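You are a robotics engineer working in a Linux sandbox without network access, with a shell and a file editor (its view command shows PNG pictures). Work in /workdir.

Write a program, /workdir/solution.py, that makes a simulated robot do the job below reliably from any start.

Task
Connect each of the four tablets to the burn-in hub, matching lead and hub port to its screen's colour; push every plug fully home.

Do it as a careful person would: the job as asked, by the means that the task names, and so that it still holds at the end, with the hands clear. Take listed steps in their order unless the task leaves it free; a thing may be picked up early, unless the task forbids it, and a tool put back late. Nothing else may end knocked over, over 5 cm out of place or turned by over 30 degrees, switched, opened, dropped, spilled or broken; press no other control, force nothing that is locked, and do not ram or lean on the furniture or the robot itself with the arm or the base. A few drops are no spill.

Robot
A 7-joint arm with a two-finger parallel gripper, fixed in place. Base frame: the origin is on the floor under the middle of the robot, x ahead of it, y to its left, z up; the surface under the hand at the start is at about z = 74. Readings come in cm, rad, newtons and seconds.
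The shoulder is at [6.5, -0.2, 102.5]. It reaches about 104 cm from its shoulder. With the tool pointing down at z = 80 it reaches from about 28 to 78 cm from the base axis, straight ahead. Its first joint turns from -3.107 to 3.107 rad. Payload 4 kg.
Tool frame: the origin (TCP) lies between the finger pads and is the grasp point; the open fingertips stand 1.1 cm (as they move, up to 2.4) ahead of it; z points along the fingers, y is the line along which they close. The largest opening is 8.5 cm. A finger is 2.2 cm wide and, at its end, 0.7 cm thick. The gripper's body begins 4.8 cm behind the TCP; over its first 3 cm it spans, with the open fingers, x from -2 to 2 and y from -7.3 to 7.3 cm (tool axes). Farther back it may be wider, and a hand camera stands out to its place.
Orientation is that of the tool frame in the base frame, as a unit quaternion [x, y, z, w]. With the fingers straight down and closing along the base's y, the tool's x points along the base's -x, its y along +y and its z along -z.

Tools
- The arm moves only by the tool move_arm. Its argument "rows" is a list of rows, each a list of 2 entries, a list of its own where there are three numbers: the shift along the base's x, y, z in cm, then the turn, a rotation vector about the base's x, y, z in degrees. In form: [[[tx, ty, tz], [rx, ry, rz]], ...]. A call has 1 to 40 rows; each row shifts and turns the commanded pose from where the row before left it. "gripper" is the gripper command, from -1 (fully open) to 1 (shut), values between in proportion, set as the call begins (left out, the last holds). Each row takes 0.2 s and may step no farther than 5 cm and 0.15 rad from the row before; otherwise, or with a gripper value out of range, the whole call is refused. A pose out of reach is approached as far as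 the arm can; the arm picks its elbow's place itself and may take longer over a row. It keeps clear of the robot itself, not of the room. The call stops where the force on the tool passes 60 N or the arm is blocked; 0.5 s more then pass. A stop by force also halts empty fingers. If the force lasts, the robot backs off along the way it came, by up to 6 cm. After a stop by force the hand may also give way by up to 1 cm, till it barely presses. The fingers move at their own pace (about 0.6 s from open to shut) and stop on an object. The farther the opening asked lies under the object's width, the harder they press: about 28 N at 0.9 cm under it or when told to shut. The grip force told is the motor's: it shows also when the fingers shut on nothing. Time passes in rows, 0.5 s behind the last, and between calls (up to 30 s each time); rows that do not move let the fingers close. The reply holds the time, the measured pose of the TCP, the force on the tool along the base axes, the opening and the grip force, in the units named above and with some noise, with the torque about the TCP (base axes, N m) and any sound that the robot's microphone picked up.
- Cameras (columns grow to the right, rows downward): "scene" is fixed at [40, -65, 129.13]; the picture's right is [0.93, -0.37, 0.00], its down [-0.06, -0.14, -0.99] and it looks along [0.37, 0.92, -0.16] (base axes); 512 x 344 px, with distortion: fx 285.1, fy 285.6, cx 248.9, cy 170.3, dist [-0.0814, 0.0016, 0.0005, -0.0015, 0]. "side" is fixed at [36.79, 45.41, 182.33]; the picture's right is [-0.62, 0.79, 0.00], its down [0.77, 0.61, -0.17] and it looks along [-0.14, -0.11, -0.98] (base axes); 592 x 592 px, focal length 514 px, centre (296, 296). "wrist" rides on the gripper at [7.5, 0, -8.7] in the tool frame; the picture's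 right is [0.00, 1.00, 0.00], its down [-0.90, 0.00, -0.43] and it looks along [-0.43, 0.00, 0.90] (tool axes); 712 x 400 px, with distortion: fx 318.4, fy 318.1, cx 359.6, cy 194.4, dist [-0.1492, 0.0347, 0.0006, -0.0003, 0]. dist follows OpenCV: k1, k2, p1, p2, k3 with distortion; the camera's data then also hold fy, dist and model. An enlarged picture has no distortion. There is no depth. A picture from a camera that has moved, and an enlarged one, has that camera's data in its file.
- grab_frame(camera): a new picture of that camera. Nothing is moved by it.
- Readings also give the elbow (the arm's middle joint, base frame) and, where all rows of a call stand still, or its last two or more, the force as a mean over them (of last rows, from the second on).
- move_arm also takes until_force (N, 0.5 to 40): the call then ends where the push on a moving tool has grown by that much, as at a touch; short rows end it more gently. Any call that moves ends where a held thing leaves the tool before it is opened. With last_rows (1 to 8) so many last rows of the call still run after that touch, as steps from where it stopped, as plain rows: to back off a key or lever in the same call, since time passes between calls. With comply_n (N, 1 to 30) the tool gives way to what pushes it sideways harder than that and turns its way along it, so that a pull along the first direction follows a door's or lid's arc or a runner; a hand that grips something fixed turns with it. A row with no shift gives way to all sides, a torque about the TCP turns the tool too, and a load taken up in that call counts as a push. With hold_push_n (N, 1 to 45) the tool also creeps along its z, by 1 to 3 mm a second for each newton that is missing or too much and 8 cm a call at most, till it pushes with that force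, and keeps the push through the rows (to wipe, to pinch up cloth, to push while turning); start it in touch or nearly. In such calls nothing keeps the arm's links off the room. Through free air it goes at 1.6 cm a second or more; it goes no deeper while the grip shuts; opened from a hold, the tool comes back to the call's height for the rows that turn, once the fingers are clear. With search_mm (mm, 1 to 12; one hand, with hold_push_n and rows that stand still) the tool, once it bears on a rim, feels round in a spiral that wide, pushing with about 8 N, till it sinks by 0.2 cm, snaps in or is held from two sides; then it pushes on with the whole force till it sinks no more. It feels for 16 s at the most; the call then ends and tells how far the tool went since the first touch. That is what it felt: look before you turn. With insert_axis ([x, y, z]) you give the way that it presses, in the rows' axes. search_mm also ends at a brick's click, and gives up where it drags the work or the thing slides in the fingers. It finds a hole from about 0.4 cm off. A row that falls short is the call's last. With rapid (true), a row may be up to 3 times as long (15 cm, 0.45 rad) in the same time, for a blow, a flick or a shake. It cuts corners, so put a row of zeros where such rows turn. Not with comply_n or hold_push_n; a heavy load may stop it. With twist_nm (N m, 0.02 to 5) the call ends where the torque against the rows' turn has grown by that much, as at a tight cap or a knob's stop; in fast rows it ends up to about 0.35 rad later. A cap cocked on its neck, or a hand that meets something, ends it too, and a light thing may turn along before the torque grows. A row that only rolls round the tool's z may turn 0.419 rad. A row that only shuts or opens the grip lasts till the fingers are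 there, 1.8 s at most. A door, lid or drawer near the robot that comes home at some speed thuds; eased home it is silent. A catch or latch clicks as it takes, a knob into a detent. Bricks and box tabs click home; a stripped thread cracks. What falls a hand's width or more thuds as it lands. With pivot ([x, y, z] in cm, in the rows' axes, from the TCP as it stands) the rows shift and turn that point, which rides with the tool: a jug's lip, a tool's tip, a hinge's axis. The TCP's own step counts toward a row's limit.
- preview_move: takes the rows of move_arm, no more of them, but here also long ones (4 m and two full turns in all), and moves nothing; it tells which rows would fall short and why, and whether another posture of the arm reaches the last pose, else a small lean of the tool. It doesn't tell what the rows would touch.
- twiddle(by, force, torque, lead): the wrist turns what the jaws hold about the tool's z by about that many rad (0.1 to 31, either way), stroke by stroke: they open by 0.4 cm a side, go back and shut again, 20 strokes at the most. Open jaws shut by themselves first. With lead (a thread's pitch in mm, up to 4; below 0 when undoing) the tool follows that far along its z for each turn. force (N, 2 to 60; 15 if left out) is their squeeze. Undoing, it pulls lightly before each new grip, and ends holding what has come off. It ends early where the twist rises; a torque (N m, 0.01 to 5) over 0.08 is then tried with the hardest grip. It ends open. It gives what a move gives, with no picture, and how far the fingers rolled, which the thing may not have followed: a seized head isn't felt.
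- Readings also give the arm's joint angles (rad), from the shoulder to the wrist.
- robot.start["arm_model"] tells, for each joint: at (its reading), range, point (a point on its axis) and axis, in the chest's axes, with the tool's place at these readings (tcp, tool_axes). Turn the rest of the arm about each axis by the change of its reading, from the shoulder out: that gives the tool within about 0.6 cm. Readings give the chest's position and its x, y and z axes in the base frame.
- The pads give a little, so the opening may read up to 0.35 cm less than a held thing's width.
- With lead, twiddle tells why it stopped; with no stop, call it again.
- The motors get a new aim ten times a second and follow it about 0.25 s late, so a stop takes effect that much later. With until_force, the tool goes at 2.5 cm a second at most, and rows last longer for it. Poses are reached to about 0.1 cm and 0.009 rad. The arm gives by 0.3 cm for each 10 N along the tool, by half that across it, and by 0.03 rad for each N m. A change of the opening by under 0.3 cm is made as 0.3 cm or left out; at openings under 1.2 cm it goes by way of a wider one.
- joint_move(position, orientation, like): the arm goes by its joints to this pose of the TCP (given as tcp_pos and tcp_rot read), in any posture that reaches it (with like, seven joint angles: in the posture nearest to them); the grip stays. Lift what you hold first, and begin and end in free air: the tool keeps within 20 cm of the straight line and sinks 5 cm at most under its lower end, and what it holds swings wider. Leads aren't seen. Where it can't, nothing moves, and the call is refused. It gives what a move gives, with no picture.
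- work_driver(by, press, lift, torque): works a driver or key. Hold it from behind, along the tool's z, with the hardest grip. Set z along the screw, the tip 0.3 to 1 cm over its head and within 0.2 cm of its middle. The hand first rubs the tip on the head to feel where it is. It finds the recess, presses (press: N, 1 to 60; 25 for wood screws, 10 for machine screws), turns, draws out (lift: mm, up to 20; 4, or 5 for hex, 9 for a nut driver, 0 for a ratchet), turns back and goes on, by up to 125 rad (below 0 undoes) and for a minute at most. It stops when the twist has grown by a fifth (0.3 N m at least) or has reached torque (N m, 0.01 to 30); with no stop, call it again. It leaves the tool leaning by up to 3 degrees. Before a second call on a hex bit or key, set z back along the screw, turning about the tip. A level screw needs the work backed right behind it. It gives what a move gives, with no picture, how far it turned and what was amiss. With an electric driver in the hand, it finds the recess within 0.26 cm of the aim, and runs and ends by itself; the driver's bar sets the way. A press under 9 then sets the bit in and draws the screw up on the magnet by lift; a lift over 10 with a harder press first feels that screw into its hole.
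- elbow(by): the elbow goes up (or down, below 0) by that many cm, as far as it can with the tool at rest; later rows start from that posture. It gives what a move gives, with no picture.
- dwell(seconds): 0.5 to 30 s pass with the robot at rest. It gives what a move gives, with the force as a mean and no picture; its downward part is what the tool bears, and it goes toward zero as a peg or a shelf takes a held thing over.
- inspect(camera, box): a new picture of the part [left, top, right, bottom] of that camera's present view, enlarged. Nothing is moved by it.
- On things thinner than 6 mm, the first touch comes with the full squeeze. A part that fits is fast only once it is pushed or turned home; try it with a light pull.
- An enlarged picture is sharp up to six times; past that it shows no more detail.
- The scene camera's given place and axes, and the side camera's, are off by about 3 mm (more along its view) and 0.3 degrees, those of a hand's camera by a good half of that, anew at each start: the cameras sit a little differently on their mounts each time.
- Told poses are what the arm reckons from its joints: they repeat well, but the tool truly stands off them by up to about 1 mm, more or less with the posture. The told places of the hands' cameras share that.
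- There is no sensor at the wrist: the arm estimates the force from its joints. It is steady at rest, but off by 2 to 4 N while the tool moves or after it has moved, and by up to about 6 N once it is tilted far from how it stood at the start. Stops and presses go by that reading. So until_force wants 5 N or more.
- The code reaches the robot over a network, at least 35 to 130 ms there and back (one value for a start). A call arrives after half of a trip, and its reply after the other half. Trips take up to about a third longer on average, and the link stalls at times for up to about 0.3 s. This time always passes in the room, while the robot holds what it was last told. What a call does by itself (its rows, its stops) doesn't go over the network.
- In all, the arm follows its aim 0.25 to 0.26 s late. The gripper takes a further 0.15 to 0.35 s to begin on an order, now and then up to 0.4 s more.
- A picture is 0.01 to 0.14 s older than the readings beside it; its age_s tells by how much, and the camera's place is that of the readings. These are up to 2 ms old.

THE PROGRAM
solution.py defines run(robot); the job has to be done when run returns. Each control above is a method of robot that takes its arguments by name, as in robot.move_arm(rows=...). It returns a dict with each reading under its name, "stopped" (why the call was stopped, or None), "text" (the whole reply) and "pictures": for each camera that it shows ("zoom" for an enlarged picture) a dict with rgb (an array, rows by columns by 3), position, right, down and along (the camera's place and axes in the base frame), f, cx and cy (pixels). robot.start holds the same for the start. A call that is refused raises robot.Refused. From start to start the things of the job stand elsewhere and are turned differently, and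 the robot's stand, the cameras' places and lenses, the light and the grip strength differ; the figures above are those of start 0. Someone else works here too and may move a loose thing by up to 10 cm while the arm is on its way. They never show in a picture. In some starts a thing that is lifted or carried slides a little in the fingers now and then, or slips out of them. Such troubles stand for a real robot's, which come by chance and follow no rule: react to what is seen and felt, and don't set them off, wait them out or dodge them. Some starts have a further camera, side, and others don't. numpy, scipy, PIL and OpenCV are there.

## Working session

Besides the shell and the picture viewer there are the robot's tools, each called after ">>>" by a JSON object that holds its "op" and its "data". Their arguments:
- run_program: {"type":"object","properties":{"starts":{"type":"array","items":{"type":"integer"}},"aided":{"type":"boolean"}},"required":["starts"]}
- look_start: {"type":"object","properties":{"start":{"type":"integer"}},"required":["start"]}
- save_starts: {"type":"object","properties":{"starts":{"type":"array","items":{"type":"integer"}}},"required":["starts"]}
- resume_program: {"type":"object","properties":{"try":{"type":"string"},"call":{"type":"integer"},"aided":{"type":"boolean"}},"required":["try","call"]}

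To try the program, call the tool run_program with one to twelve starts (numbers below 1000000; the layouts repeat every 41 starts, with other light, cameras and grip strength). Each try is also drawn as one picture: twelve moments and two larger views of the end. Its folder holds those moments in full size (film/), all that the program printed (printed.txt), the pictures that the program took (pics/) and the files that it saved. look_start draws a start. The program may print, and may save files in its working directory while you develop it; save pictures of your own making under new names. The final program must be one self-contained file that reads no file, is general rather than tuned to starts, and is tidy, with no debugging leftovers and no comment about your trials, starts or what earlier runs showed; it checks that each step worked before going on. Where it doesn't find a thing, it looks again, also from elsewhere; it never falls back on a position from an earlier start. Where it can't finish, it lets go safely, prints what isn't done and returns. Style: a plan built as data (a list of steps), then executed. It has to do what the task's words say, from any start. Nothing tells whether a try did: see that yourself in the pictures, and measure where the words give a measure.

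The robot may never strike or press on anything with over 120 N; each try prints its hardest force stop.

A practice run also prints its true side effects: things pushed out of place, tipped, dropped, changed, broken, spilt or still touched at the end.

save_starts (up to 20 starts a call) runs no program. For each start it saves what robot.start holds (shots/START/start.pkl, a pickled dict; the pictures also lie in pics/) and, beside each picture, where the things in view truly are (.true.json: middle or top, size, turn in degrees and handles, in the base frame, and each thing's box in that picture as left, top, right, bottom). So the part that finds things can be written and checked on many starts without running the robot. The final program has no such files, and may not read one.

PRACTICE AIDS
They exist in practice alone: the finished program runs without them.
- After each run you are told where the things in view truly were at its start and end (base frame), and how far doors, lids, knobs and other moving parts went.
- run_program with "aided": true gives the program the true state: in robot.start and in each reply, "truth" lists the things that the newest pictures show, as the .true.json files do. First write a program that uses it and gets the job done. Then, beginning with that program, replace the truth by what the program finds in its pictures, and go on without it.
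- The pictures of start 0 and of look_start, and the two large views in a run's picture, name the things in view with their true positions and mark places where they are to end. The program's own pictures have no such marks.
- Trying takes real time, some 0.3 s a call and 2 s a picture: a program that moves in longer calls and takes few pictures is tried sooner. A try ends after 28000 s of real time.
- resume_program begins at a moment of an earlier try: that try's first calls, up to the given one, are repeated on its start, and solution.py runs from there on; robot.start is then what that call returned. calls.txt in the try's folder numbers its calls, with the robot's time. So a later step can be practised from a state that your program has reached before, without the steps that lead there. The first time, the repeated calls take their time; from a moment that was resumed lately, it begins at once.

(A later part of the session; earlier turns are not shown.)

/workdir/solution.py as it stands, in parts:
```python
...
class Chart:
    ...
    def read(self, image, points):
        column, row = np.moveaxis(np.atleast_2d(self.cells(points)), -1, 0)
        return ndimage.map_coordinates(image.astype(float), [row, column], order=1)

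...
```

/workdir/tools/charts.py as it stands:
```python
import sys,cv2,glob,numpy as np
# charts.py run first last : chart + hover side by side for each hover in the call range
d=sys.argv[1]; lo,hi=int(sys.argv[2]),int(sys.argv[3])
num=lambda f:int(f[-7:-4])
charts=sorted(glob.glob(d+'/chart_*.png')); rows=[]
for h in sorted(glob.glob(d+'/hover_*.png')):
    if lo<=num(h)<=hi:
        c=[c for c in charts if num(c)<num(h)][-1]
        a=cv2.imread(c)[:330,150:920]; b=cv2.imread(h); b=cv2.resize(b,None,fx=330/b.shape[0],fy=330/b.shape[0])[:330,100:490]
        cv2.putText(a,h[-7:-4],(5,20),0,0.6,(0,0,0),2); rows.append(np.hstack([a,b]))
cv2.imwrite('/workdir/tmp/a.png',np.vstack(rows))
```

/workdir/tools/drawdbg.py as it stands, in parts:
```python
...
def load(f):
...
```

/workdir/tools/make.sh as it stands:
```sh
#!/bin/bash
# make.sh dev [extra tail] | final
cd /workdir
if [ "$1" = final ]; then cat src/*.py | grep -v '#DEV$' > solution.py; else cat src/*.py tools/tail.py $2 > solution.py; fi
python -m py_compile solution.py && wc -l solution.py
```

View /workdir/tmp/a.png

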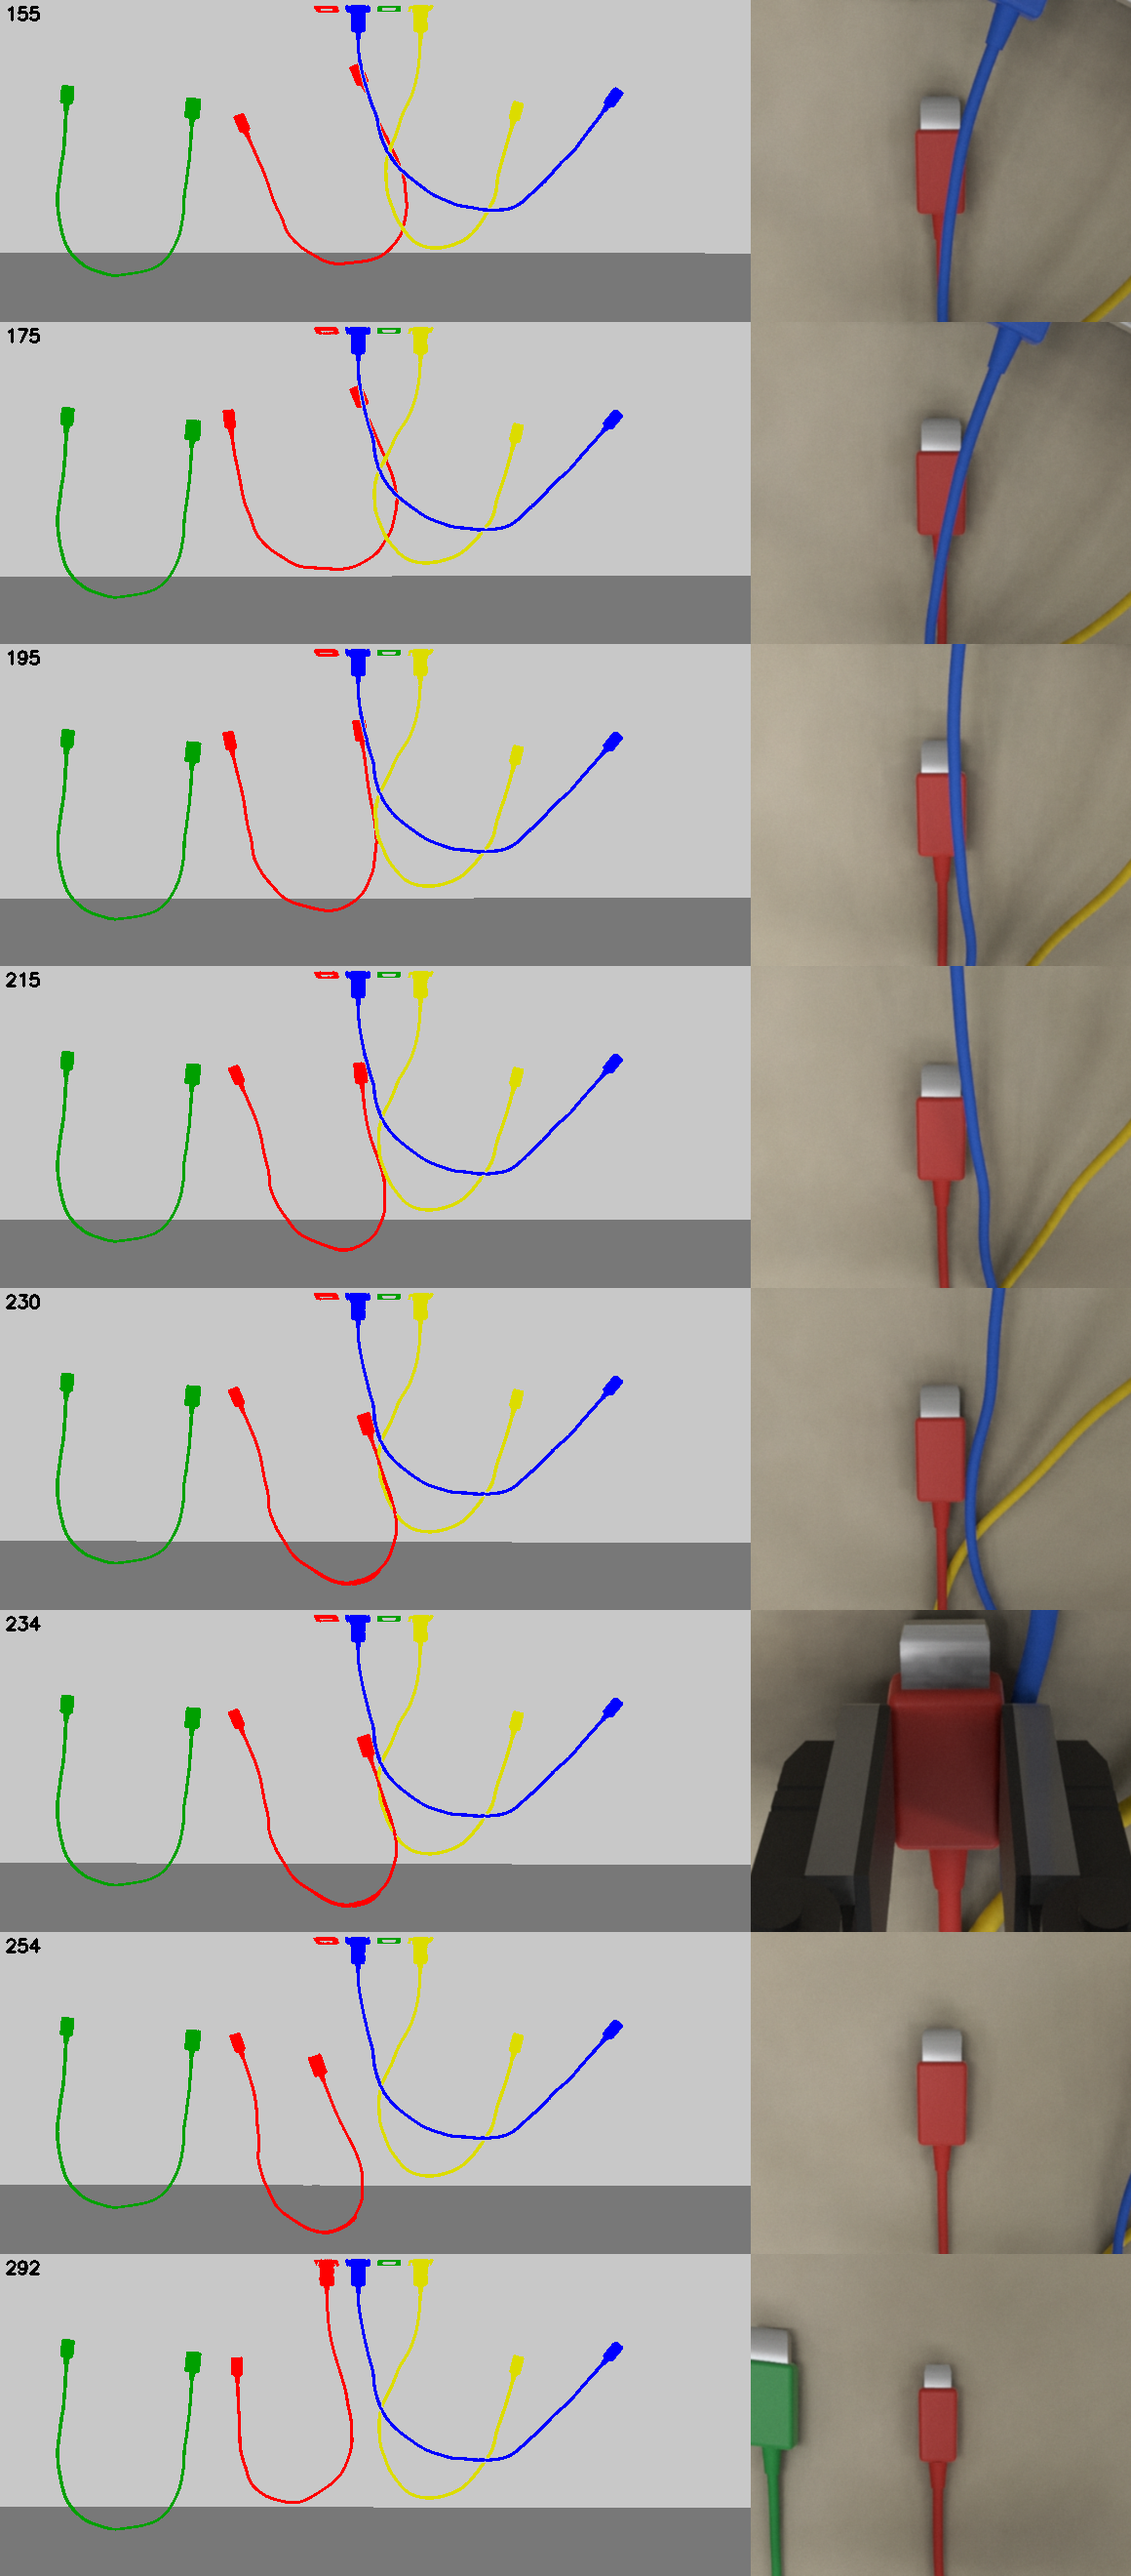

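```bash
cd /workdir && sed -n '/^\[39[5-9]/p;/^\[4[0-3]/p' runs/029_start212/log.txt | cut -c1-170 | head -24; python tools/charts.py runs/029_start212 398 430; cp tmp/a.png tmp/b.png; python -c "
import cv2,numpy as np
ims=[cv2.resize(cv2.imread(f)[:, 170:542] if cv2.imread(f).shape[1]==712 else cv2.imread(f),(290,300)) for f in ['runs/029_start207/hover_381.png','runs/029_start216/hover_316.png','runs/029_start49/hover_145.png','runs/029_start49/hover_354.png']]
cv2.imwrite('tmp/a.png',np.vstack([cv2.imread('tmp/b.png'),np.hstack(ims)]))"
```

```text
[395   459] CHECK blue small [ 0.009 -0.012  0.036] -0.13 1.0
[395   459] == connect the small green plug 0
[403   462]   match green small  3.38 0.75 0.64
[405   467]   match green small  3.1 0.9 1.0
[405   467] plug [10.68  76.686 74.419] out 4.6 left 38.5 head 62 edge False pitch 0.2 direct True covered False 2.5
[408   473]   grip gap 1.25 [-0.013  0.058 -0.074] [0.  0.2 0.9]
[410   478]     stopped: stopped in row 4: the held thing left the tool; the commanded pose is now the measured one
[410   478] TROUBLE it slipped out of the fingers
[412   481] == connect the small green plug 1
[420   484]   match green small  3.05 0.67 0.62
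[422   490]   match green small  3.12 0.91 1.0
[422   490] plug [12.816 75.513 74.321] out 4.0 left 36.1 head 51 edge False pitch 0.2 direct True covered False None
[430   498] DRAW 11 from [-10.013   0.193   2.112] by [-10.171 -10.933   0.25 ]
[432   504]     stopped: stopped in row 15: the force on the tool changed by as much as was asked; the commanded pose now lies on the row's line, as far along as the tool
[434   507]   pinch gap 0.19
```

View /workdir/tmp/a.png

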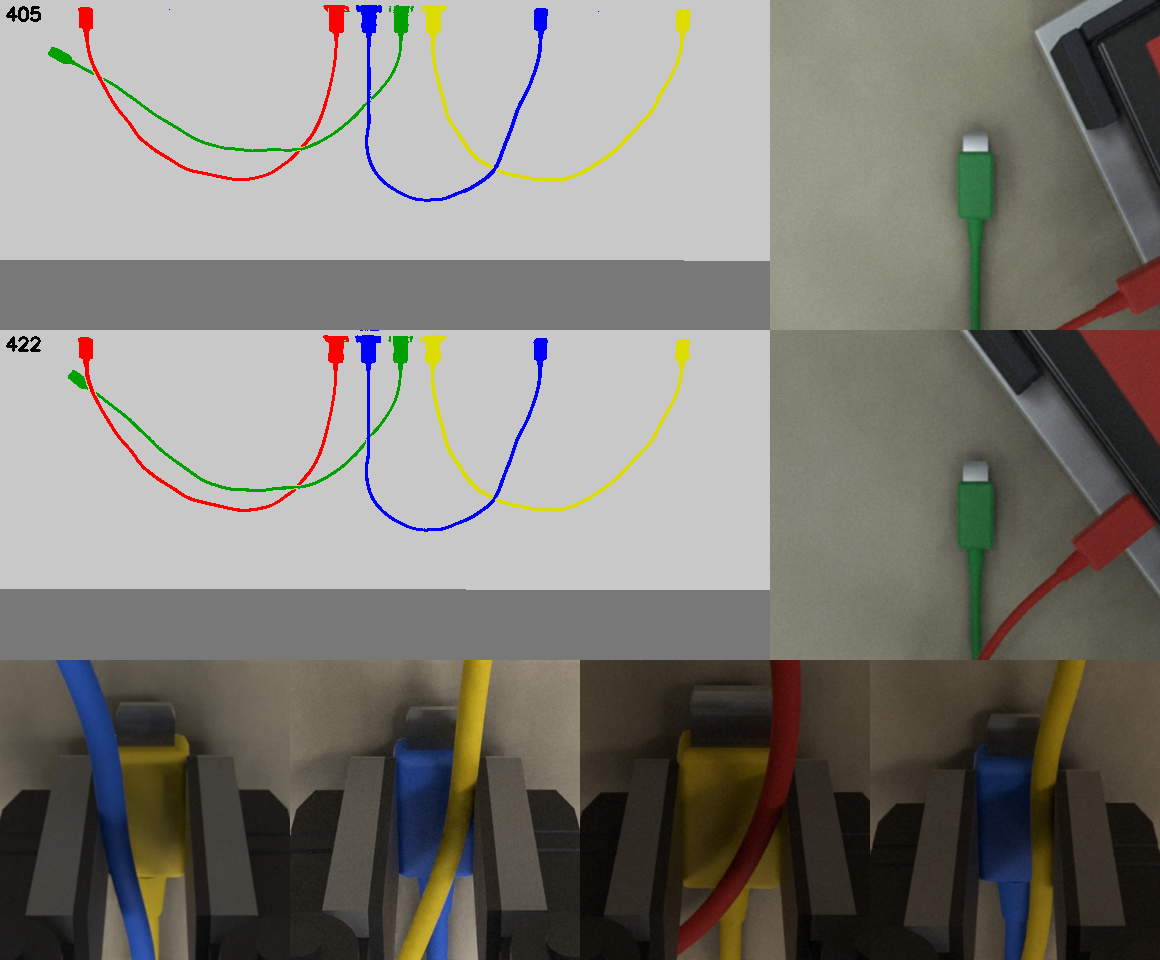

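```bash
cd /workdir && cp -r src tmp/src_v6 && tools/make.sh final && python - <<'EOF'
import ast,re,collections
s=open('solution.py').read(); t=ast.parse(s)
words=collections.Counter(re.findall(r'[A-Za-z_]\w*',s))
defs=set()
for n in ast.walk(t):
    if isinstance(n,(ast.FunctionDef,ast.ClassDef)): defs.add(n.name)
    if isinstance(n,ast.Name) and isinstance(n.ctx,ast.Store): defs.add(n.id)
    if isinstance(n,ast.alias): defs.add(n.asname or n.name)
print('used once:',[d for d in defs if words[d]==1])
for f in ast.walk(t):
    if isinstance(f,ast.FunctionDef):
        st={n.id for n in ast.walk(f) if isinstance(n,ast.Name) and isinstance(n.ctx,ast.Store)}|{a.arg for a in f.args.args}
        ld={n.id for n in ast.walk(f) if isinstance(n,ast.Name) and isinstance(n.ctx,ast.Load)}
        un=st-ld-{'_','self','cls'}
        if un: print(f.name,un)
EOF
grep -nE 'DEV|\blog\(|keep\(|\bsys\b|open\(|truth|pickle|imwrite|start [0-9]|trial' solution.py; grep -n 'print(' solution.py; grep -n -B3 '^# -----' solution.py | head -60; sed -n 1,22p solution.py; md5sum solution.py
```

```text
1502 solution.py
used once: ['__str__']
161:    logs = np.log(rgb.astype(np.float32) + 6) - np.log(backdrop + 6).astype(np.float32)
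1482:            print(f"A try to {step} failed: {trouble}.")
1501:    print(f"Not done; these plugs are not home: {', '.join(missing)}." if missing
49-        self.colours = colours
50-
51-
52:# ---------------------------------------------------------------- geometry
--
103-    return 27.5 < span < 71 and joints[5] > 0.15 and abs(joints[6]) + twist < 2.9
104-
105-
106:# ---------------------------------------------------------------- pictures
--
182-    return np.median(pixels[dull & (top >= np.percentile(top[dull], 40))], axis=0)
183-
184-
185:# ---------------------------------------------------------------- the arm
--
299-        box = [int(x) for x in np.concatenate([middle - half, middle + half])]
300-        return self.view(self.robot.inspect(camera="wrist", box=box)["pictures"]["zoom"])
301-
302:# ---------------------------------------------------------------- fitting outlines to pictures
--
403-    return np.array([[np.add(middle, t * np.array(tangent)), outward, tangent] for t in along], float)
404-
405-
406:# ---------------------------------------------------------------- plugs
--
531-    return refine_plug(view, rough, [0.2, 0.1, 0.25, 0.02, 0.1, 0.02], [0.1, 0.07, 0.05, 0.05], hand)
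532-
533-
534:# ---------------------------------------------------------------- the rack
--
744-    raise Trouble("a place is out of reach")
745-
746-
747:# ---------------------------------------------------------------- what lies on the table
--
853-    return np.array(points)
854-
855-
856:# ---------------------------------------------------------------- choosing where to take hold
--
1040-    return max(options, key=lambda option: option[0])[1] if options else None
1041-
1042-
1043:# ---------------------------------------------------------------- the job
--
1430-        self.release()
1431-
1432-
1433:# ---------------------------------------------------------------- the plan
"""Connect four tablets to the burn-in hub, each with the lead of its screen's colour.

Everything is found with the wrist camera. The hand works with that camera ahead of the
fingers, so that it sees the nose of the plug it holds. Lengths are in cm, angles in rad.
"""
from collections import Counter
from contextlib import suppress
from dataclasses import dataclass, replace
from itertools import product

import cv2
import numpy as np
from scipy import ndimage
from scipy.spatial.transform import Rotation

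UP = np.array([0.0, 0.0, 1.0])
COLOURS = ("red", "green", "blue", "yellow")

# The robot.
SHOULDER = np.array([6.5, -0.2, 102.5])
UPPER_ARM, FOREARM, WRIST_TO_TCP = 42.1, 31.4, 30.9
FINGERTIP = 2.38            # ahead of the TCP, with the fingers nearly shut
73d1ef92dd0bf6a6c403ba2a5e84bc7a  solution.py
```

```bash
cd /workdir && printf '\n' | cat - src/2_fit.py > tmp/x && mv tmp/x src/2_fit.py && tools/make.sh final && sed -n 299,304p solution.py && md5sum solution.py && cp solution.py tmp/final_a.py
```

```text
1503 solution.py
        box = [int(x) for x in np.concatenate([middle - half, middle + half])]
        return self.view(self.robot.inspect(camera="wrist", box=box)["pictures"]["zoom"])


# ---------------------------------------------------------------- fitting outlines to pictures

3a85baaafc2147f3da55dd37f1dadc6e  solution.py
```

>>> {"op": "run_program", "data": {"starts": [300,301,302,303,304,305,306,307,308,309,310,311]}}

```text
start 300: the program ran to its end; ended at 495 s after 412 calls; force stops 0; side effects: none; picture: runs/030_start300/film.png
truly, at the start (base frame, cm): red lead middle [39.2, 30.3, 74.2]; wide red plug middle [48.0, 17.3, 74.4], turned -115.0 degrees; small red plug middle [55.0, 31.3, 74.4], turned -116.0 degrees; green lead middle [30.1, 35.9, 73.7]; wide green plug middle [40.8, 24.4, 74.5], turned -111.0 degrees; small green plug middle [45.3, 38.7, 74.4], turned -109.0 degrees; blue lead middle [39.4, -20.4, 74.2]; wide blue plug middle [53.4, -13.3, 74.4], turned -93.0 degrees; small blue plug middle [52.6, -28.9, 74.4], turned -93.0 degrees; yellow lead middle [40.1, 9.7, 74.2]; wide yellow plug middle [56.2, 14.7, 74.4], turned -111.0 degrees; small yellow plug middle [50.7, 0.0, 74.4], turned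 -111.0 degrees; burn-in hub middle [67.5, 13.0, 77.1], turned -90.0 degrees
truly, at the end (base frame, cm): red lead middle [48.4, 32.0, 75.2]; wide red plug middle [60.7, 18.4, 77.1], turned -90.0 degrees; small red plug middle [60.7, 46.5, 77.1], turned -90.0 degrees; green lead middle [47.5, 19.6, 75.3]; wide green plug middle [60.7, 11.2, 77.1], turned -90.0 degrees; small green plug middle [60.7, 30.5, 77.1], turned -90.0 degrees; blue lead middle [48.1, 2.6, 75.5]; wide blue plug middle [60.7, 14.8, 77.1], turned -90.0 degrees; small blue plug middle [60.7, -4.5, 77.1], turned -90.0 degrees; yellow lead middle [48.6, -5.8, 75.2]; wide yellow plug middle [60.7, 7.6, 77.1], turned -90.0 degrees; small yellow plug middle [60.7, -20.5, 77.1], turned -90.0 degrees; burn-in hub middle [67.6, 13.0, 77.1], turned -90.0 degrees
All eight plugs are home.

start 301: the program ran to its end; ended at 484 s after 423 calls; force stops 0; side effects: none; picture: runs/030_start301/film.png
truly, at the start (base frame, cm): red lead middle [26.0, 36.9, 74.3]; wide red plug middle [40.6, 42.9, 74.4], turned -38.0 degrees; small red plug middle [28.3, 52.5, 74.4], turned -38.0 degrees; green lead middle [3.8, 52.5, 74.2]; wide green plug middle [19.5, 53.4, 74.4], turned -57.0 degrees; small green plug middle [11.0, 66.4, 74.4], turned -57.0 degrees; blue lead middle [49.4, 16.4, 74.2]; wide blue plug middle [57.8, 29.7, 74.4], turned -62.0 degrees; small blue plug middle [65.1, 15.9, 74.4], turned -62.0 degrees; yellow lead middle [33.3, 35.0, 74.2]; wide yellow plug middle [37.2, 50.2, 74.4], turned -44.0 degrees; small yellow plug middle [48.4, 39.4, 74.4], turned -44.0 degrees; burn-in hub middle [45.6, 56.9, 77.1], turned -45.0 degrees; blue screen tablet middle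 [62.1, 48.6, 77.1], turned -45.0 degrees
truly, at the end (base frame, cm): red lead middle [20.4, 56.0, 75.2]; wide red plug middle [36.9, 56.0, 77.1], turned -45.0 degrees; small red plug middle [17.2, 75.8, 77.1], turned -44.0 degrees; green lead middle [23.8, 51.3, 75.3]; wide green plug middle [42.0, 50.8, 77.1], turned -46.0 degrees; small green plug middle [28.4, 64.5, 77.1], turned -45.0 degrees; blue lead middle [39.8, 35.5, 75.4]; wide blue plug middle [39.4, 53.4, 77.1], turned -45.0 degrees; small blue plug middle [53.2, 39.7, 77.1], turned -45.0 degrees; yellow lead middle [44.4, 32.1, 75.2]; wide yellow plug middle [44.5, 48.2, 77.1], turned -45.0 degrees; small yellow plug middle [64.5, 28.4, 77.0], turned -45.0 degrees; burn-in hub middle [45.6, 56.9, 77.1], turned -45.0 degrees
A try to connect the wide red plug failed: the arm fell short of its aim (stopped in row 19: the force on the tool changed by as much as was asked; the commanded pose now lies on the row's line, as far along as the tool got).
All eight plugs are home.

start 302: the program ran to its end; ended at 424 s after 364 calls; force stops 0; side effects: none; picture: runs/030_start302/film.png
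truly, at the start (base frame, cm): red lead middle [36.6, 20.5, 74.2]; wide red plug middle [46.9, 32.3, 74.4], turned -11.0 degrees; small red plug middle [31.6, 35.4, 74.4], turned -11.0 degrees; green lead middle [5.4, 54.2, 74.2]; wide green plug middle [21.0, 51.7, 74.4], turned -69.0 degrees; small green plug middle [15.5, 66.3, 74.4], turned -69.0 degrees; blue lead middle [51.7, 4.7, 74.2]; wide blue plug middle [53.6, 20.3, 74.4], turned -37.0 degrees; small blue plug middle [66.1, 11.0, 74.4], turned -37.0 degrees; yellow lead middle [43.5, 19.7, 74.5]; wide yellow plug middle [43.2, 35.0, 74.4], turned -29.0 degrees; small yellow plug middle [56.8, 27.4, 74.4], turned -29.0 degrees; burn-in hub middle [52.7, 49.9, 77.1], turned -45.0 degrees; blue screen tablet middle [69.1, 41.6, 77.1], turned -45.0 degrees
truly, at the end (base frame, cm): red lead middle [30.3, 48.9, 75.1]; wide red plug middle [44.0, 48.8, 77.1], turned -44.0 degrees; small red plug middle [24.2, 68.8, 77.1], turned -45.0 degrees; green lead middle [32.9, 41.1, 75.3]; wide green plug middle [49.1, 43.8, 77.1], turned -45.0 degrees; small green plug middle [35.5, 57.5, 77.1], turned -45.0 degrees; blue lead middle [44.1, 29.9, 75.2]; wide blue plug middle [46.6, 46.3, 77.1], turned -45.0 degrees; small blue plug middle [60.2, 32.7, 77.1], turned -45.0 degrees; yellow lead middle [52.1, 29.8, 75.8]; wide yellow plug middle [51.7, 41.2, 77.1], turned -46.0 degrees; small yellow plug middle [71.6, 21.4, 77.1], turned -46.0 degrees; burn-in hub middle [52.7, 49.9, 77.1], turned -45.0 degrees
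All eight plugs are home.

start 303: the program ran to its end; ended at 452 s after 402 calls; force stops 0; side effects: none; picture: runs/030_start303/film.png
truly, at the start (base frame, cm): red lead middle [16.7, 41.4, 74.2]; wide red plug middle [31.7, 46.1, 74.4], turned -43.0 degrees; small red plug middle [20.3, 56.7, 74.4], turned -43.0 degrees; green lead middle [-5.4, 58.9, 74.2]; wide green plug middle [9.3, 53.3, 74.4], turned -81.0 degrees; small green plug middle [6.8, 68.7, 74.4], turned -81.0 degrees; blue lead middle [35.0, 22.5, 74.2]; wide blue plug middle [41.6, 36.8, 74.4], turned -55.0 degrees; small blue plug middle [50.6, 24.1, 74.4], turned -55.0 degrees; yellow lead middle [17.0, 30.9, 74.2]; wide yellow plug middle [20.9, 46.2, 74.4], turned -44.0 degrees; small yellow plug middle [32.1, 35.4, 74.4], turned -44.0 degrees
truly, at the end (base frame, cm): red lead middle [15.1, 53.3, 75.2]; wide red plug middle [33.4, 52.4, 77.1], turned -45.0 degrees; small red plug middle [13.6, 72.3, 77.1], turned -45.0 degrees; green lead middle [22.3, 44.6, 75.3]; wide green plug middle [38.5, 47.3, 77.1], turned -45.0 degrees; small green plug middle [24.9, 61.0, 77.1], turned -45.0 degrees; blue lead middle [36.7, 31.7, 75.2]; wide blue plug middle [36.0, 49.9, 77.1], turned -45.0 degrees; small blue plug middle [49.6, 36.3, 77.1], turned -45.0 degrees; yellow lead middle [41.2, 27.6, 75.4]; wide yellow plug middle [41.1, 44.8, 77.1], turned -45.0 degrees; small yellow plug middle [61.0, 24.9, 77.1], turned -45.0 degrees; burn-in hub middle [42.1, 53.4, 77.1], turned -45.0 degrees
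All eight plugs are home.

start 304: the program ran to its end; ended at 514 s after 457 calls; force stops 0; side effects: none; picture: runs/030_start304/film.png
truly, at the start (base frame, cm): red lead middle [27.8, 25.3, 74.2]; wide red plug middle [40.7, 34.9, 74.4], turned -31.0 degrees; small red plug middle [26.2, 40.7, 74.4], turned -25.0 degrees; green lead middle [2.4, 43.9, 74.1]; wide green plug middle [17.1, 49.5, 74.4], turned -39.0 degrees; small green plug middle [5.1, 59.4, 74.4], turned -39.0 degrees; blue lead middle [42.3, 15.1, 74.2]; wide blue plug middle [43.9, 29.8, 74.4], turned -50.0 degrees; small blue plug middle [57.8, 21.3, 74.4], turned -40.0 degrees; yellow lead middle [32.5, 26.9, 74.3]; wide yellow plug middle [38.7, 41.4, 74.4], turned -52.0 degrees; small yellow plug middle [48.0, 28.9, 74.4], turned -53.0 degrees; burn-in hub middle [45.6, 49.9, 77.1], turned -45.0 degrees; green screen tablet middle [37.3, 66.3, 77.1], turned -45.0 degrees; red screen tablet middle [26.0, 77.7, 77.1], turned -45.0 degrees
truly, at the end (base frame, cm): red lead middle [23.2, 48.9, 75.2]; wide red plug middle [37.0, 48.8, 77.1], turned -44.0 degrees; small red plug middle [17.1, 68.7, 77.1], turned -44.0 degrees; green lead middle [25.7, 41.2, 75.3]; wide green plug middle [42.0, 43.8, 77.1], turned -45.0 degrees; small green plug middle [28.4, 57.5, 77.1], turned -45.0 degrees; blue lead middle [36.6, 30.5, 75.2]; wide blue plug middle [39.5, 46.3, 77.1], turned -45.0 degrees; small blue plug middle [53.2, 32.7, 77.1], turned -45.0 degrees; yellow lead middle [45.0, 29.7, 75.7]; wide yellow plug middle [44.6, 41.2, 77.1], turned -46.0 degrees; small yellow plug middle [64.5, 21.4, 77.1], turned -46.0 degrees; burn-in hub middle [45.6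, 49.9, 77.1], turned -45.0 degrees
All eight plugs are home.

start 305: the program ran to its end; ended at 407 s after 369 calls; force stops 0; side effects: none; picture: runs/030_start305/film.png
truly, at the start (base frame, cm): red lead middle [29.7, 33.9, 74.2]; wide red plug middle [45.7, 38.6, 74.4], turned -38.0 degrees; small red plug middle [33.3, 48.1, 74.4], turned -38.0 degrees; green lead middle [10.4, 48.3, 74.2]; wide green plug middle [26.0, 50.2, 74.4], turned -53.0 degrees; small green plug middle [16.6, 62.7, 74.4], turned -53.0 degrees; blue lead middle [60.0, 7.5, 74.2]; wide blue plug middle [63.8, 22.8, 74.4], turned -44.0 degrees; small blue plug middle [75.0, 11.9, 74.4], turned -44.0 degrees; yellow lead middle [44.8, 15.5, 74.2]; wide yellow plug middle [39.8, 30.4, 74.4], turned -11.0 degrees; small yellow plug middle [55.1, 27.4, 74.4], turned -11.0 degrees
truly, at the end (base frame, cm): red lead middle [29.4, 46.3, 75.2]; wide red plug middle [47.6, 45.3, 77.1], turned -45.0 degrees; small red plug middle [27.7, 65.2, 77.1], turned -45.0 degrees; green lead middle [34.8, 40.5, 75.5]; wide green plug middle [52.7, 40.2, 77.1], turned -45.0 degrees; small green plug middle [39.0, 53.9, 77.1], turned -45.0 degrees; blue lead middle [51.0, 24.7, 75.4]; wide blue plug middle [50.1, 42.8, 77.1], turned -45.0 degrees; small blue plug middle [63.8, 29.2, 77.1], turned -45.0 degrees; yellow lead middle [55.8, 19.9, 75.2]; wide yellow plug middle [55.2, 37.7, 77.1], turned -45.0 degrees; small yellow plug middle [75.1, 17.9, 77.1], turned -45.0 degrees; burn-in hub middle [56.2, 46.4, 77.1], turned -45.0 degrees
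All eight plugs are home.

start 306: the program ran to its end; ended at 451 s after 397 calls; force stops 0; side effects: none; picture: runs/030_start306/film.png
truly, at the start (base frame, cm): red lead middle [29.4, 29.2, 74.2]; wide red plug middle [43.8, 35.5, 74.4], turned -37.0 degrees; small red plug middle [31.3, 44.8, 74.4], turned -37.0 degrees; green lead middle [3.6, 57.6, 74.2]; wide green plug middle [19.0, 60.6, 74.4], turned -49.0 degrees; small green plug middle [8.8, 72.4, 74.4], turned -49.0 degrees; blue lead middle [42.1, 10.4, 74.1]; wide blue plug middle [44.0, 26.1, 74.5], turned -37.0 degrees; small blue plug middle [56.5, 16.7, 74.4], turned -37.0 degrees; yellow lead middle [39.3, 27.6, 74.6]; wide yellow plug middle [43.2, 43.4, 74.4], turned -59.0 degrees; small yellow plug middle [51.3, 30.1, 74.4], turned -59.0 degrees; burn-in hub middle [49.1, 53.4, 77.1], turned -45.0 degrees; green screen tablet middle [40.9, 69.9, 77.1], turned -45.0 degrees
truly, at the end (base frame, cm): red lead middle [29.8, 53.2, 75.4]; wide red plug middle [40.5, 52.4, 77.1], turned -44.0 degrees; small red plug middle [20.6, 72.3, 77.1], turned -44.0 degrees; green lead middle [29.3, 44.7, 75.3]; wide green plug middle [45.6, 47.3, 77.1], turned -45.0 degrees; small green plug middle [32.0, 61.0, 77.1], turned -45.0 degrees; blue lead middle [40.4, 33.6, 75.3]; wide blue plug middle [43.0, 49.9, 77.1], turned -45.0 degrees; small blue plug middle [56.7, 36.2, 77.1], turned -45.0 degrees; yellow lead middle [48.9, 30.5, 75.2]; wide yellow plug middle [48.1, 44.8, 77.1], turned -46.0 degrees; small yellow plug middle [68.0, 24.9, 77.1], turned -47.0 degrees; burn-in hub middle [49.2, 53.4, 77.1], turned -45.0 degrees
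All eight plugs are home.

start 307: the program ran to its end; ended at 441 s after 388 calls; force stops 0; side effects: none; picture: runs/030_start307/film.png
truly, at the start (base frame, cm): red lead middle [11.8, 40.6, 74.3]; wide red plug middle [27.1, 40.2, 74.4], turned -65.0 degrees; small red plug middle [20.3, 54.3, 74.4], turned -62.0 degrees; green lead middle [-2.7, 43.8, 73.6]; wide green plug middle [12.7, 47.1, 74.4], turned -44.0 degrees; small green plug middle [2.1, 58.7, 74.4], turned -47.0 degrees; blue lead middle [45.4, 9.7, 74.2]; wide blue plug middle [47.7, 25.3, 74.4], turned -38.0 degrees; small blue plug middle [60.0, 15.6, 74.4], turned -38.0 degrees; yellow lead middle [22.1, 34.4, 74.3]; wide yellow plug middle [29.5, 48.3, 74.4], turned -58.0 degrees; small yellow plug middle [37.8, 35.1, 74.4], turned -58.0 degrees; burn-in hub middle [42.1, 53.4, 77.1], turned -45.0 degrees; green screen tablet middle [33.8, 69.9, 77.1], turned -45.0 degrees; blue screen tablet middle [58.5, 45.1, 77.1], turned -45.0 degrees
truly, at the end (base frame, cm): red lead middle [14.9, 53.5, 75.2]; wide red plug middle [33.4, 52.4, 77.1], turned -45.0 degrees; small red plug middle [13.6, 72.3, 77.1], turned -45.0 degrees; green lead middle [22.5, 44.4, 75.3]; wide green plug middle [38.5, 47.3, 77.1], turned -45.0 degrees; small green plug middle [24.9, 61.0, 77.1], turned -45.0 degrees; blue lead middle [36.4, 31.9, 75.5]; wide blue plug middle [36.0, 49.9, 77.1], turned -45.0 degrees; small blue plug middle [49.6, 36.2, 77.1], turned -45.0 degrees; yellow lead middle [41.6, 27.0, 75.2]; wide yellow plug middle [41.1, 44.8, 77.1], turned -45.0 degrees; small yellow plug middle [60.9, 24.9, 77.1], turned -46.0 degrees; burn-in hub middle [42.1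, 53.4, 77.1], turned -45.0 degrees
All eight plugs are home.

start 308: the program ran to its end; ended at 509 s after 441 calls; force stops 0; side effects: none; picture: runs/030_start308/film.png
truly, at the start (base frame, cm): red lead middle [34.7, 8.5, 74.3]; wide red plug middle [50.4, 8.1, 74.4], turned -61.0 degrees; small red plug middle [43.0, 21.8, 74.4], turned -61.0 degrees; green lead middle [35.4, 20.2, 74.2]; wide green plug middle [50.8, 14.1, 74.4], turned -76.0 degrees; small green plug middle [47.0, 29.2, 74.4], turned -76.0 degrees; blue lead middle [37.0, -25.5, 74.2]; wide blue plug middle [52.0, -20.7, 74.4], turned -102.0 degrees; small blue plug middle [48.7, -36.0, 74.4], turned -102.0 degrees; yellow lead middle [36.0, -3.2, 74.2]; wide yellow plug middle [41.8, 11.4, 74.4], turned -51.0 degrees; small yellow plug middle [51.6, -0.8, 74.4], turned -51.0 degrees; burn-in hub middle [62.5, 3.0, 77.1], turned -90.0 degrees; green screen tablet middle [68.3, 20.5, 77.1], turned -90.0 degrees; red screen tablet middle [68.3, 36.5, 77.1], turned -90.0 degrees
truly, at the end (base frame, cm): red lead middle [48.0, 16.7, 76.0]; wide red plug middle [55.7, 8.3, 77.1], turned -89.0 degrees; small red plug middle [55.7, 36.5, 77.1], turned -90.0 degrees; green lead middle [42.5, 11.8, 75.0]; wide green plug middle [55.7, 1.2, 77.1], turned -90.0 degrees; small green plug middle [55.7, 20.5, 77.1], turned -90.0 degrees; blue lead middle [43.3, -8.6, 75.2]; wide blue plug middle [55.7, 4.8, 77.1], turned -90.0 degrees; small blue plug middle [55.7, -14.5, 77.1], turned -90.0 degrees; yellow lead middle [46.1, -12.1, 75.3]; wide yellow plug middle [55.7, -2.4, 77.1], turned -91.0 degrees; small yellow plug middle [55.7, -30.5, 77.1], turned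 -91.0 degrees; burn-in hub middle [62.6, 3.0, 77.1], turned -90.0 degrees
All eight plugs are home.

start 309: the program ran to its end; ended at 443 s after 393 calls; force stops 0; side effects: none; picture: runs/030_start309/film.png
truly, at the start (base frame, cm): red lead middle [34.8, 28.7, 74.2]; wide red plug middle [50.1, 32.2, 74.4], turned -47.0 degrees; small red plug middle [39.5, 43.7, 74.4], turned -47.0 degrees; green lead middle [12.1, 54.1, 74.2]; wide green plug middle [27.8, 54.7, 74.4], turned -58.0 degrees; small green plug middle [19.5, 67.9, 74.4], turned -58.0 degrees; blue lead middle [59.2, 5.1, 74.2]; wide blue plug middle [60.1, 20.8, 74.4], turned -33.0 degrees; small blue plug middle [73.2, 12.3, 74.4], turned -33.0 degrees; yellow lead middle [39.0, 34.9, 74.5]; wide yellow plug middle [46.2, 48.4, 74.4], turned -59.0 degrees; small yellow plug middle [54.3, 35.1, 74.4], turned -59.0 degrees
truly, at the end (base frame, cm): red lead middle [33.2, 49.5, 75.2]; wide red plug middle [51.1, 48.9, 77.1], turned -45.0 degrees; small red plug middle [31.2, 68.7, 77.1], turned -44.0 degrees; green lead middle [38.3, 44.0, 75.5]; wide green plug middle [56.2, 43.8, 77.1], turned -46.0 degrees; small green plug middle [42.6, 57.4, 77.1], turned -45.0 degrees; blue lead middle [54.7, 27.9, 75.2]; wide blue plug middle [53.6, 46.3, 77.1], turned -45.0 degrees; small blue plug middle [67.3, 32.7, 77.1], turned -45.0 degrees; yellow lead middle [59.5, 24.5, 75.4]; wide yellow plug middle [58.7, 41.2, 77.1], turned -45.0 degrees; small yellow plug middle [78.6, 21.4, 77.1], turned -46.0 degrees; burn-in hub middle [59.8, 49.9, 77.1], turned -45.0 degrees
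All eight plugs are home.

start 310: the program ran to its end; ended at 402 s after 374 calls; force stops 0; side effects: none; picture: runs/030_start310/film.png
truly, at the start (base frame, cm): red lead middle [16.6, 40.0, 74.2]; wide red plug middle [32.1, 42.4, 74.4], turned -45.0 degrees; small red plug middle [22.4, 54.6, 74.4], turned -51.0 degrees; green lead middle [8.3, 55.1, 74.2]; wide green plug middle [18.5, 67.1, 74.4], turned -10.0 degrees; small green plug middle [3.1, 69.9, 74.4], turned -10.0 degrees; blue lead middle [39.8, 16.9, 74.2]; wide blue plug middle [47.0, 30.9, 74.4], turned -57.0 degrees; small blue plug middle [55.5, 17.8, 74.4], turned -57.0 degrees; yellow lead middle [30.6, 34.1, 74.3]; wide yellow plug middle [31.5, 49.4, 74.4], turned -34.0 degrees; small yellow plug middle [45.0, 41.5, 74.4], turned -36.0 degrees; burn-in hub middle [42.0, 60.5, 77.1], turned -45.0 degrees; blue screen tablet middle [58.5, 52.2, 77.1], turned -45.0 degrees
truly, at the end (base frame, cm): red lead middle [16.9, 59.5, 75.2]; wide red plug middle [33.4, 59.5, 77.1], turned -45.0 degrees; small red plug middle [13.5, 79.4, 77.1], turned -44.0 degrees; green lead middle [20.3, 54.8, 75.3]; wide green plug middle [38.5, 54.4, 77.1], turned -45.0 degrees; small green plug middle [24.9, 68.1, 77.1], turned -45.0 degrees; blue lead middle [37.2, 38.6, 75.5]; wide blue plug middle [36.0, 56.9, 77.1], turned -44.0 degrees; small blue plug middle [49.6, 43.3, 77.1], turned -45.0 degrees; yellow lead middle [41.5, 34.2, 75.2]; wide yellow plug middle [41.0, 51.9, 77.1], turned -45.0 degrees; small yellow plug middle [60.9, 32.0, 77.1], turned -45.0 degrees; burn-in hub middle [42.1, 60.5, 77.1], turned -45.0 degrees
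All eight plugs are home.

start 311: the program ran to its end; ended at 438 s after 389 calls; force stops 0; side effects: none; picture: runs/030_start311/film.png
truly, at the start (base frame, cm): red lead middle [23.1, 49.2, 74.2]; wide red plug middle [38.4, 53.1, 74.4], turned -46.0 degrees; small red plug middle [27.5, 64.3, 74.4], turned -46.0 degrees; green lead middle [9.5, 57.7, 74.3]; wide green plug middle [24.8, 53.8, 74.5], turned -74.0 degrees; small green plug middle [20.6, 68.9, 74.4], turned -75.0 degrees; blue lead middle [40.8, 27.7, 74.2]; wide blue plug middle [49.7, 41.0, 74.4], turned -60.0 degrees; small blue plug middle [56.4, 26.8, 74.4], turned -63.0 degrees; yellow lead middle [40.2, 33.5, 74.3]; wide yellow plug middle [42.7, 49.1, 74.4], turned -39.0 degrees; small yellow plug middle [54.8, 39.3, 74.4], turned -40.0 degrees
truly, at the end (base frame, cm): red lead middle [21.9, 60.6, 75.3]; wide red plug middle [40.5, 59.5, 77.1], turned -45.0 degrees; small red plug middle [20.6, 79.4, 77.1], turned -45.0 degrees; green lead middle [28.9, 52.2, 75.3]; wide green plug middle [45.6, 54.4, 77.1], turned -45.0 degrees; small green plug middle [31.9, 68.1, 77.1], turned -45.0 degrees; blue lead middle [43.3, 38.7, 75.3]; wide blue plug middle [43.0, 56.9, 77.1], turned -44.0 degrees; small blue plug middle [56.7, 43.3, 77.1], turned -45.0 degrees; yellow lead middle [48.2, 35.2, 75.2]; wide yellow plug middle [48.1, 51.9, 77.1], turned -46.0 degrees; small yellow plug middle [68.0, 32.0, 77.1], turned -46.0 degrees; burn-in hub middle [49.1, 60.5, 77.1], turned -45.0 degrees
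A try to locate failed: the arm fell short of its aim (stopped in row 6: the arm was blocked (arm near the robot's body); the commanded pose is now the measured one).
All eight plugs are home.
```

```bash
cd /workdir; md5sum solution.py; sed -n 1,48p runs/030_start311/calls.txt | tr '\n' ';'; echo; ls runs/030_start311/pics | head -40 | tr '\n' ' '; python - <<'EOF'
import json,glob,numpy as np
for f in sorted(glob.glob('/workdir/runs/030_start311/pics/*.json'))[:34]:
    d=json.load(open(f))
    if 'position' in d and ('wrist' in f or 'zoom' in f): print(f[-18:], np.round(d['position'],1), np.round(d['along'],2))
EOF
```

```text
3a85baaafc2147f3da55dd37f1dadc6e  solution.py
1 1.9 s move_arm;2 3.3 s move_arm;3 5.5 s move_arm;4 8.0 s move_arm;5 9.0 s elbow;6 10.0 s move_arm;7 11.0 s move_arm;8 11.2 s grab_frame;9 13.9 s move_arm;10 14.1 s grab_frame;11 15.9 s move_arm;12 16.0 s grab_frame;13 19.1 s move_arm;14 19.3 s grab_frame;15 20.8 s move_arm;16 20.9 s grab_frame;17 24.6 s move_arm;18 24.7 s grab_frame;19 28.4 s move_arm;20 28.5 s grab_frame;21 32.0 s move_arm;22 32.1 s grab_frame;23 35.6 s move_arm;24 35.7 s inspect;25 35.9 s inspect;26 36.0 s inspect;27 36.1 s inspect;28 36.3 s inspect;29 36.4 s inspect;30 39.7 s move_arm;31 45.3 s move_arm;32 46.7 s move_arm;33 48.9 s move_arm;34 49.1 s inspect;35 49.2 s inspect;36 49.4 s inspect;37 49.5 s inspect;38 49.7 s inspect;39 49.8 s inspect;40 50.4 s inspect;41 50.9 s inspect;42 51.4 s inspect;43 51.8 s inspect;44 52.3 s inspect;45 52.8 s inspect;46 53.3 s inspect;47 53.7 s inspect;48 55.1 s move_arm;
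000_scene.json 000_scene.png 000_side.json 000_side.png 000_wrist.json 000_wrist.png 012_wrist.json 012_wrist.png 014_wrist.json 014_wrist.png 016_wrist.json 016_wrist.png 019_wrist.json 019_wrist.png 021_wrist.json 021_wrist.png 024_wrist.json 024_wrist.png 026_wrist.json 026_wrist.png 029_wrist.json 029_wrist.png 031_zoom.json 031_zoom.png 032_zoom.json 032_zoom.png 033_zoom.json 033_zoom.png 034_zoom.json 034_zoom.png 035_zoom.json 035_zoom.png 036_zoom.json 036_zoom.png 043_zoom.json 043_zoom.png 044_zoom.json 044_zoom.png 045_zoom.json 045_zoom.png ics/000_wrist.json [-11.1  37.4 113.6] [ 0.43  0.   -0.9 ]
ics/012_wrist.json [ -6.3  48.1 124. ] [-0.03  0.1  -0.99]
ics/014_wrist.json [ 24.5  50.6 123.9] [ 0.04  0.1  -0.99]
ics/016_wrist.json [ 36.4  54.7 131.9] [ 0.07  0.07 -0.99]
ics/019_wrist.json [48.6 60.1 97.8] [-0.3 -0.3 -0.9]
ics/021_wrist.json [ 45.2  60.8 101.7] [-0.3  -0.31 -0.9 ]
ics/024_wrist.json [49.2 49.8 97.7] [-0.32  0.28 -0.9 ]
ics/026_wrist.json [48.8 60.  97.8] [-0.31 -0.3  -0.9 ]
ics/029_wrist.json [38.5 60.4 97.8] [ 0.28 -0.32 -0.9 ]
pics/031_zoom.json [ 35.7  46.8 120.1] [-0.17 -0.17 -0.97]
pics/032_zoom.json [ 35.8  46.8 120.1] [-0.17 -0.17 -0.97]
pics/033_zoom.json [ 35.8  46.8 120.1] [-0.17 -0.17 -0.97]
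pics/034_zoom.json [ 35.8  46.8 120.1] [-0.17 -0.17 -0.97]
pics/035_zoom.json [ 35.8  46.8 120.1] [-0.17 -0.17 -0.97]
pics/036_zoom.json [ 35.8  46.8 120.1] [-0.17 -0.17 -0.97]
pics/043_zoom.json [ 35.8  46.8 120. ] [-0.18 -0.17 -0.97]
pics/044_zoom.json [ 35.8  46.9 120. ] [-0.18 -0.17 -0.97]
pics/045_zoom.json [ 35.8  46.9 120. ] [-0.18 -0.17 -0.97]
pics/046_zoom.json [ 35.8  46.9 120. ] [-0.18 -0.17 -0.97]
pics/047_zoom.json [ 35.8  46.9 120. ] [-0.18 -0.17 -0.97]
pics/048_zoom.json [ 35.8  46.9 120. ] [-0.18 -0.17 -0.97]
pics/049_zoom.json [ 35.8  46.9 120. ] [-0.18 -0.17 -0.97]
pics/051_zoom.json [ 35.8  46.9 120. ] [-0.18 -0.17 -0.97]
pics/052_zoom.json [ 35.8  46.9 120. ] [-0.18 -0.17 -0.97]
pics/053_zoom.json [ 35.8  46.9 120. ] [-0.18 -0.17 -0.97]
pics/054_zoom.json [ 35.8  46.9 120. ] [-0.18 -0.17 -0.97]
pics/055_zoom.json [ 35.8  46.9 120. ] [-0.18 -0.17 -0.97]
pics/056_zoom.json [ 35.8  46.9 120. ] [-0.18 -0.17 -0.97]
pics/057_zoom.json [ 35.8  46.9 120. ] [-0.18 -0.17 -0.97]
pics/059_zoom.json [ 35.7  47.1 119.9] [-0.17 -0.17 -0.97]
pics/060_zoom.json [ 35.7  47.1 119.9] [-0.17 -0.17 -0.97]
pics/061_zoom.json [ 35.7  47.  119.9] [-0.17 -0.17 -0.97]
```

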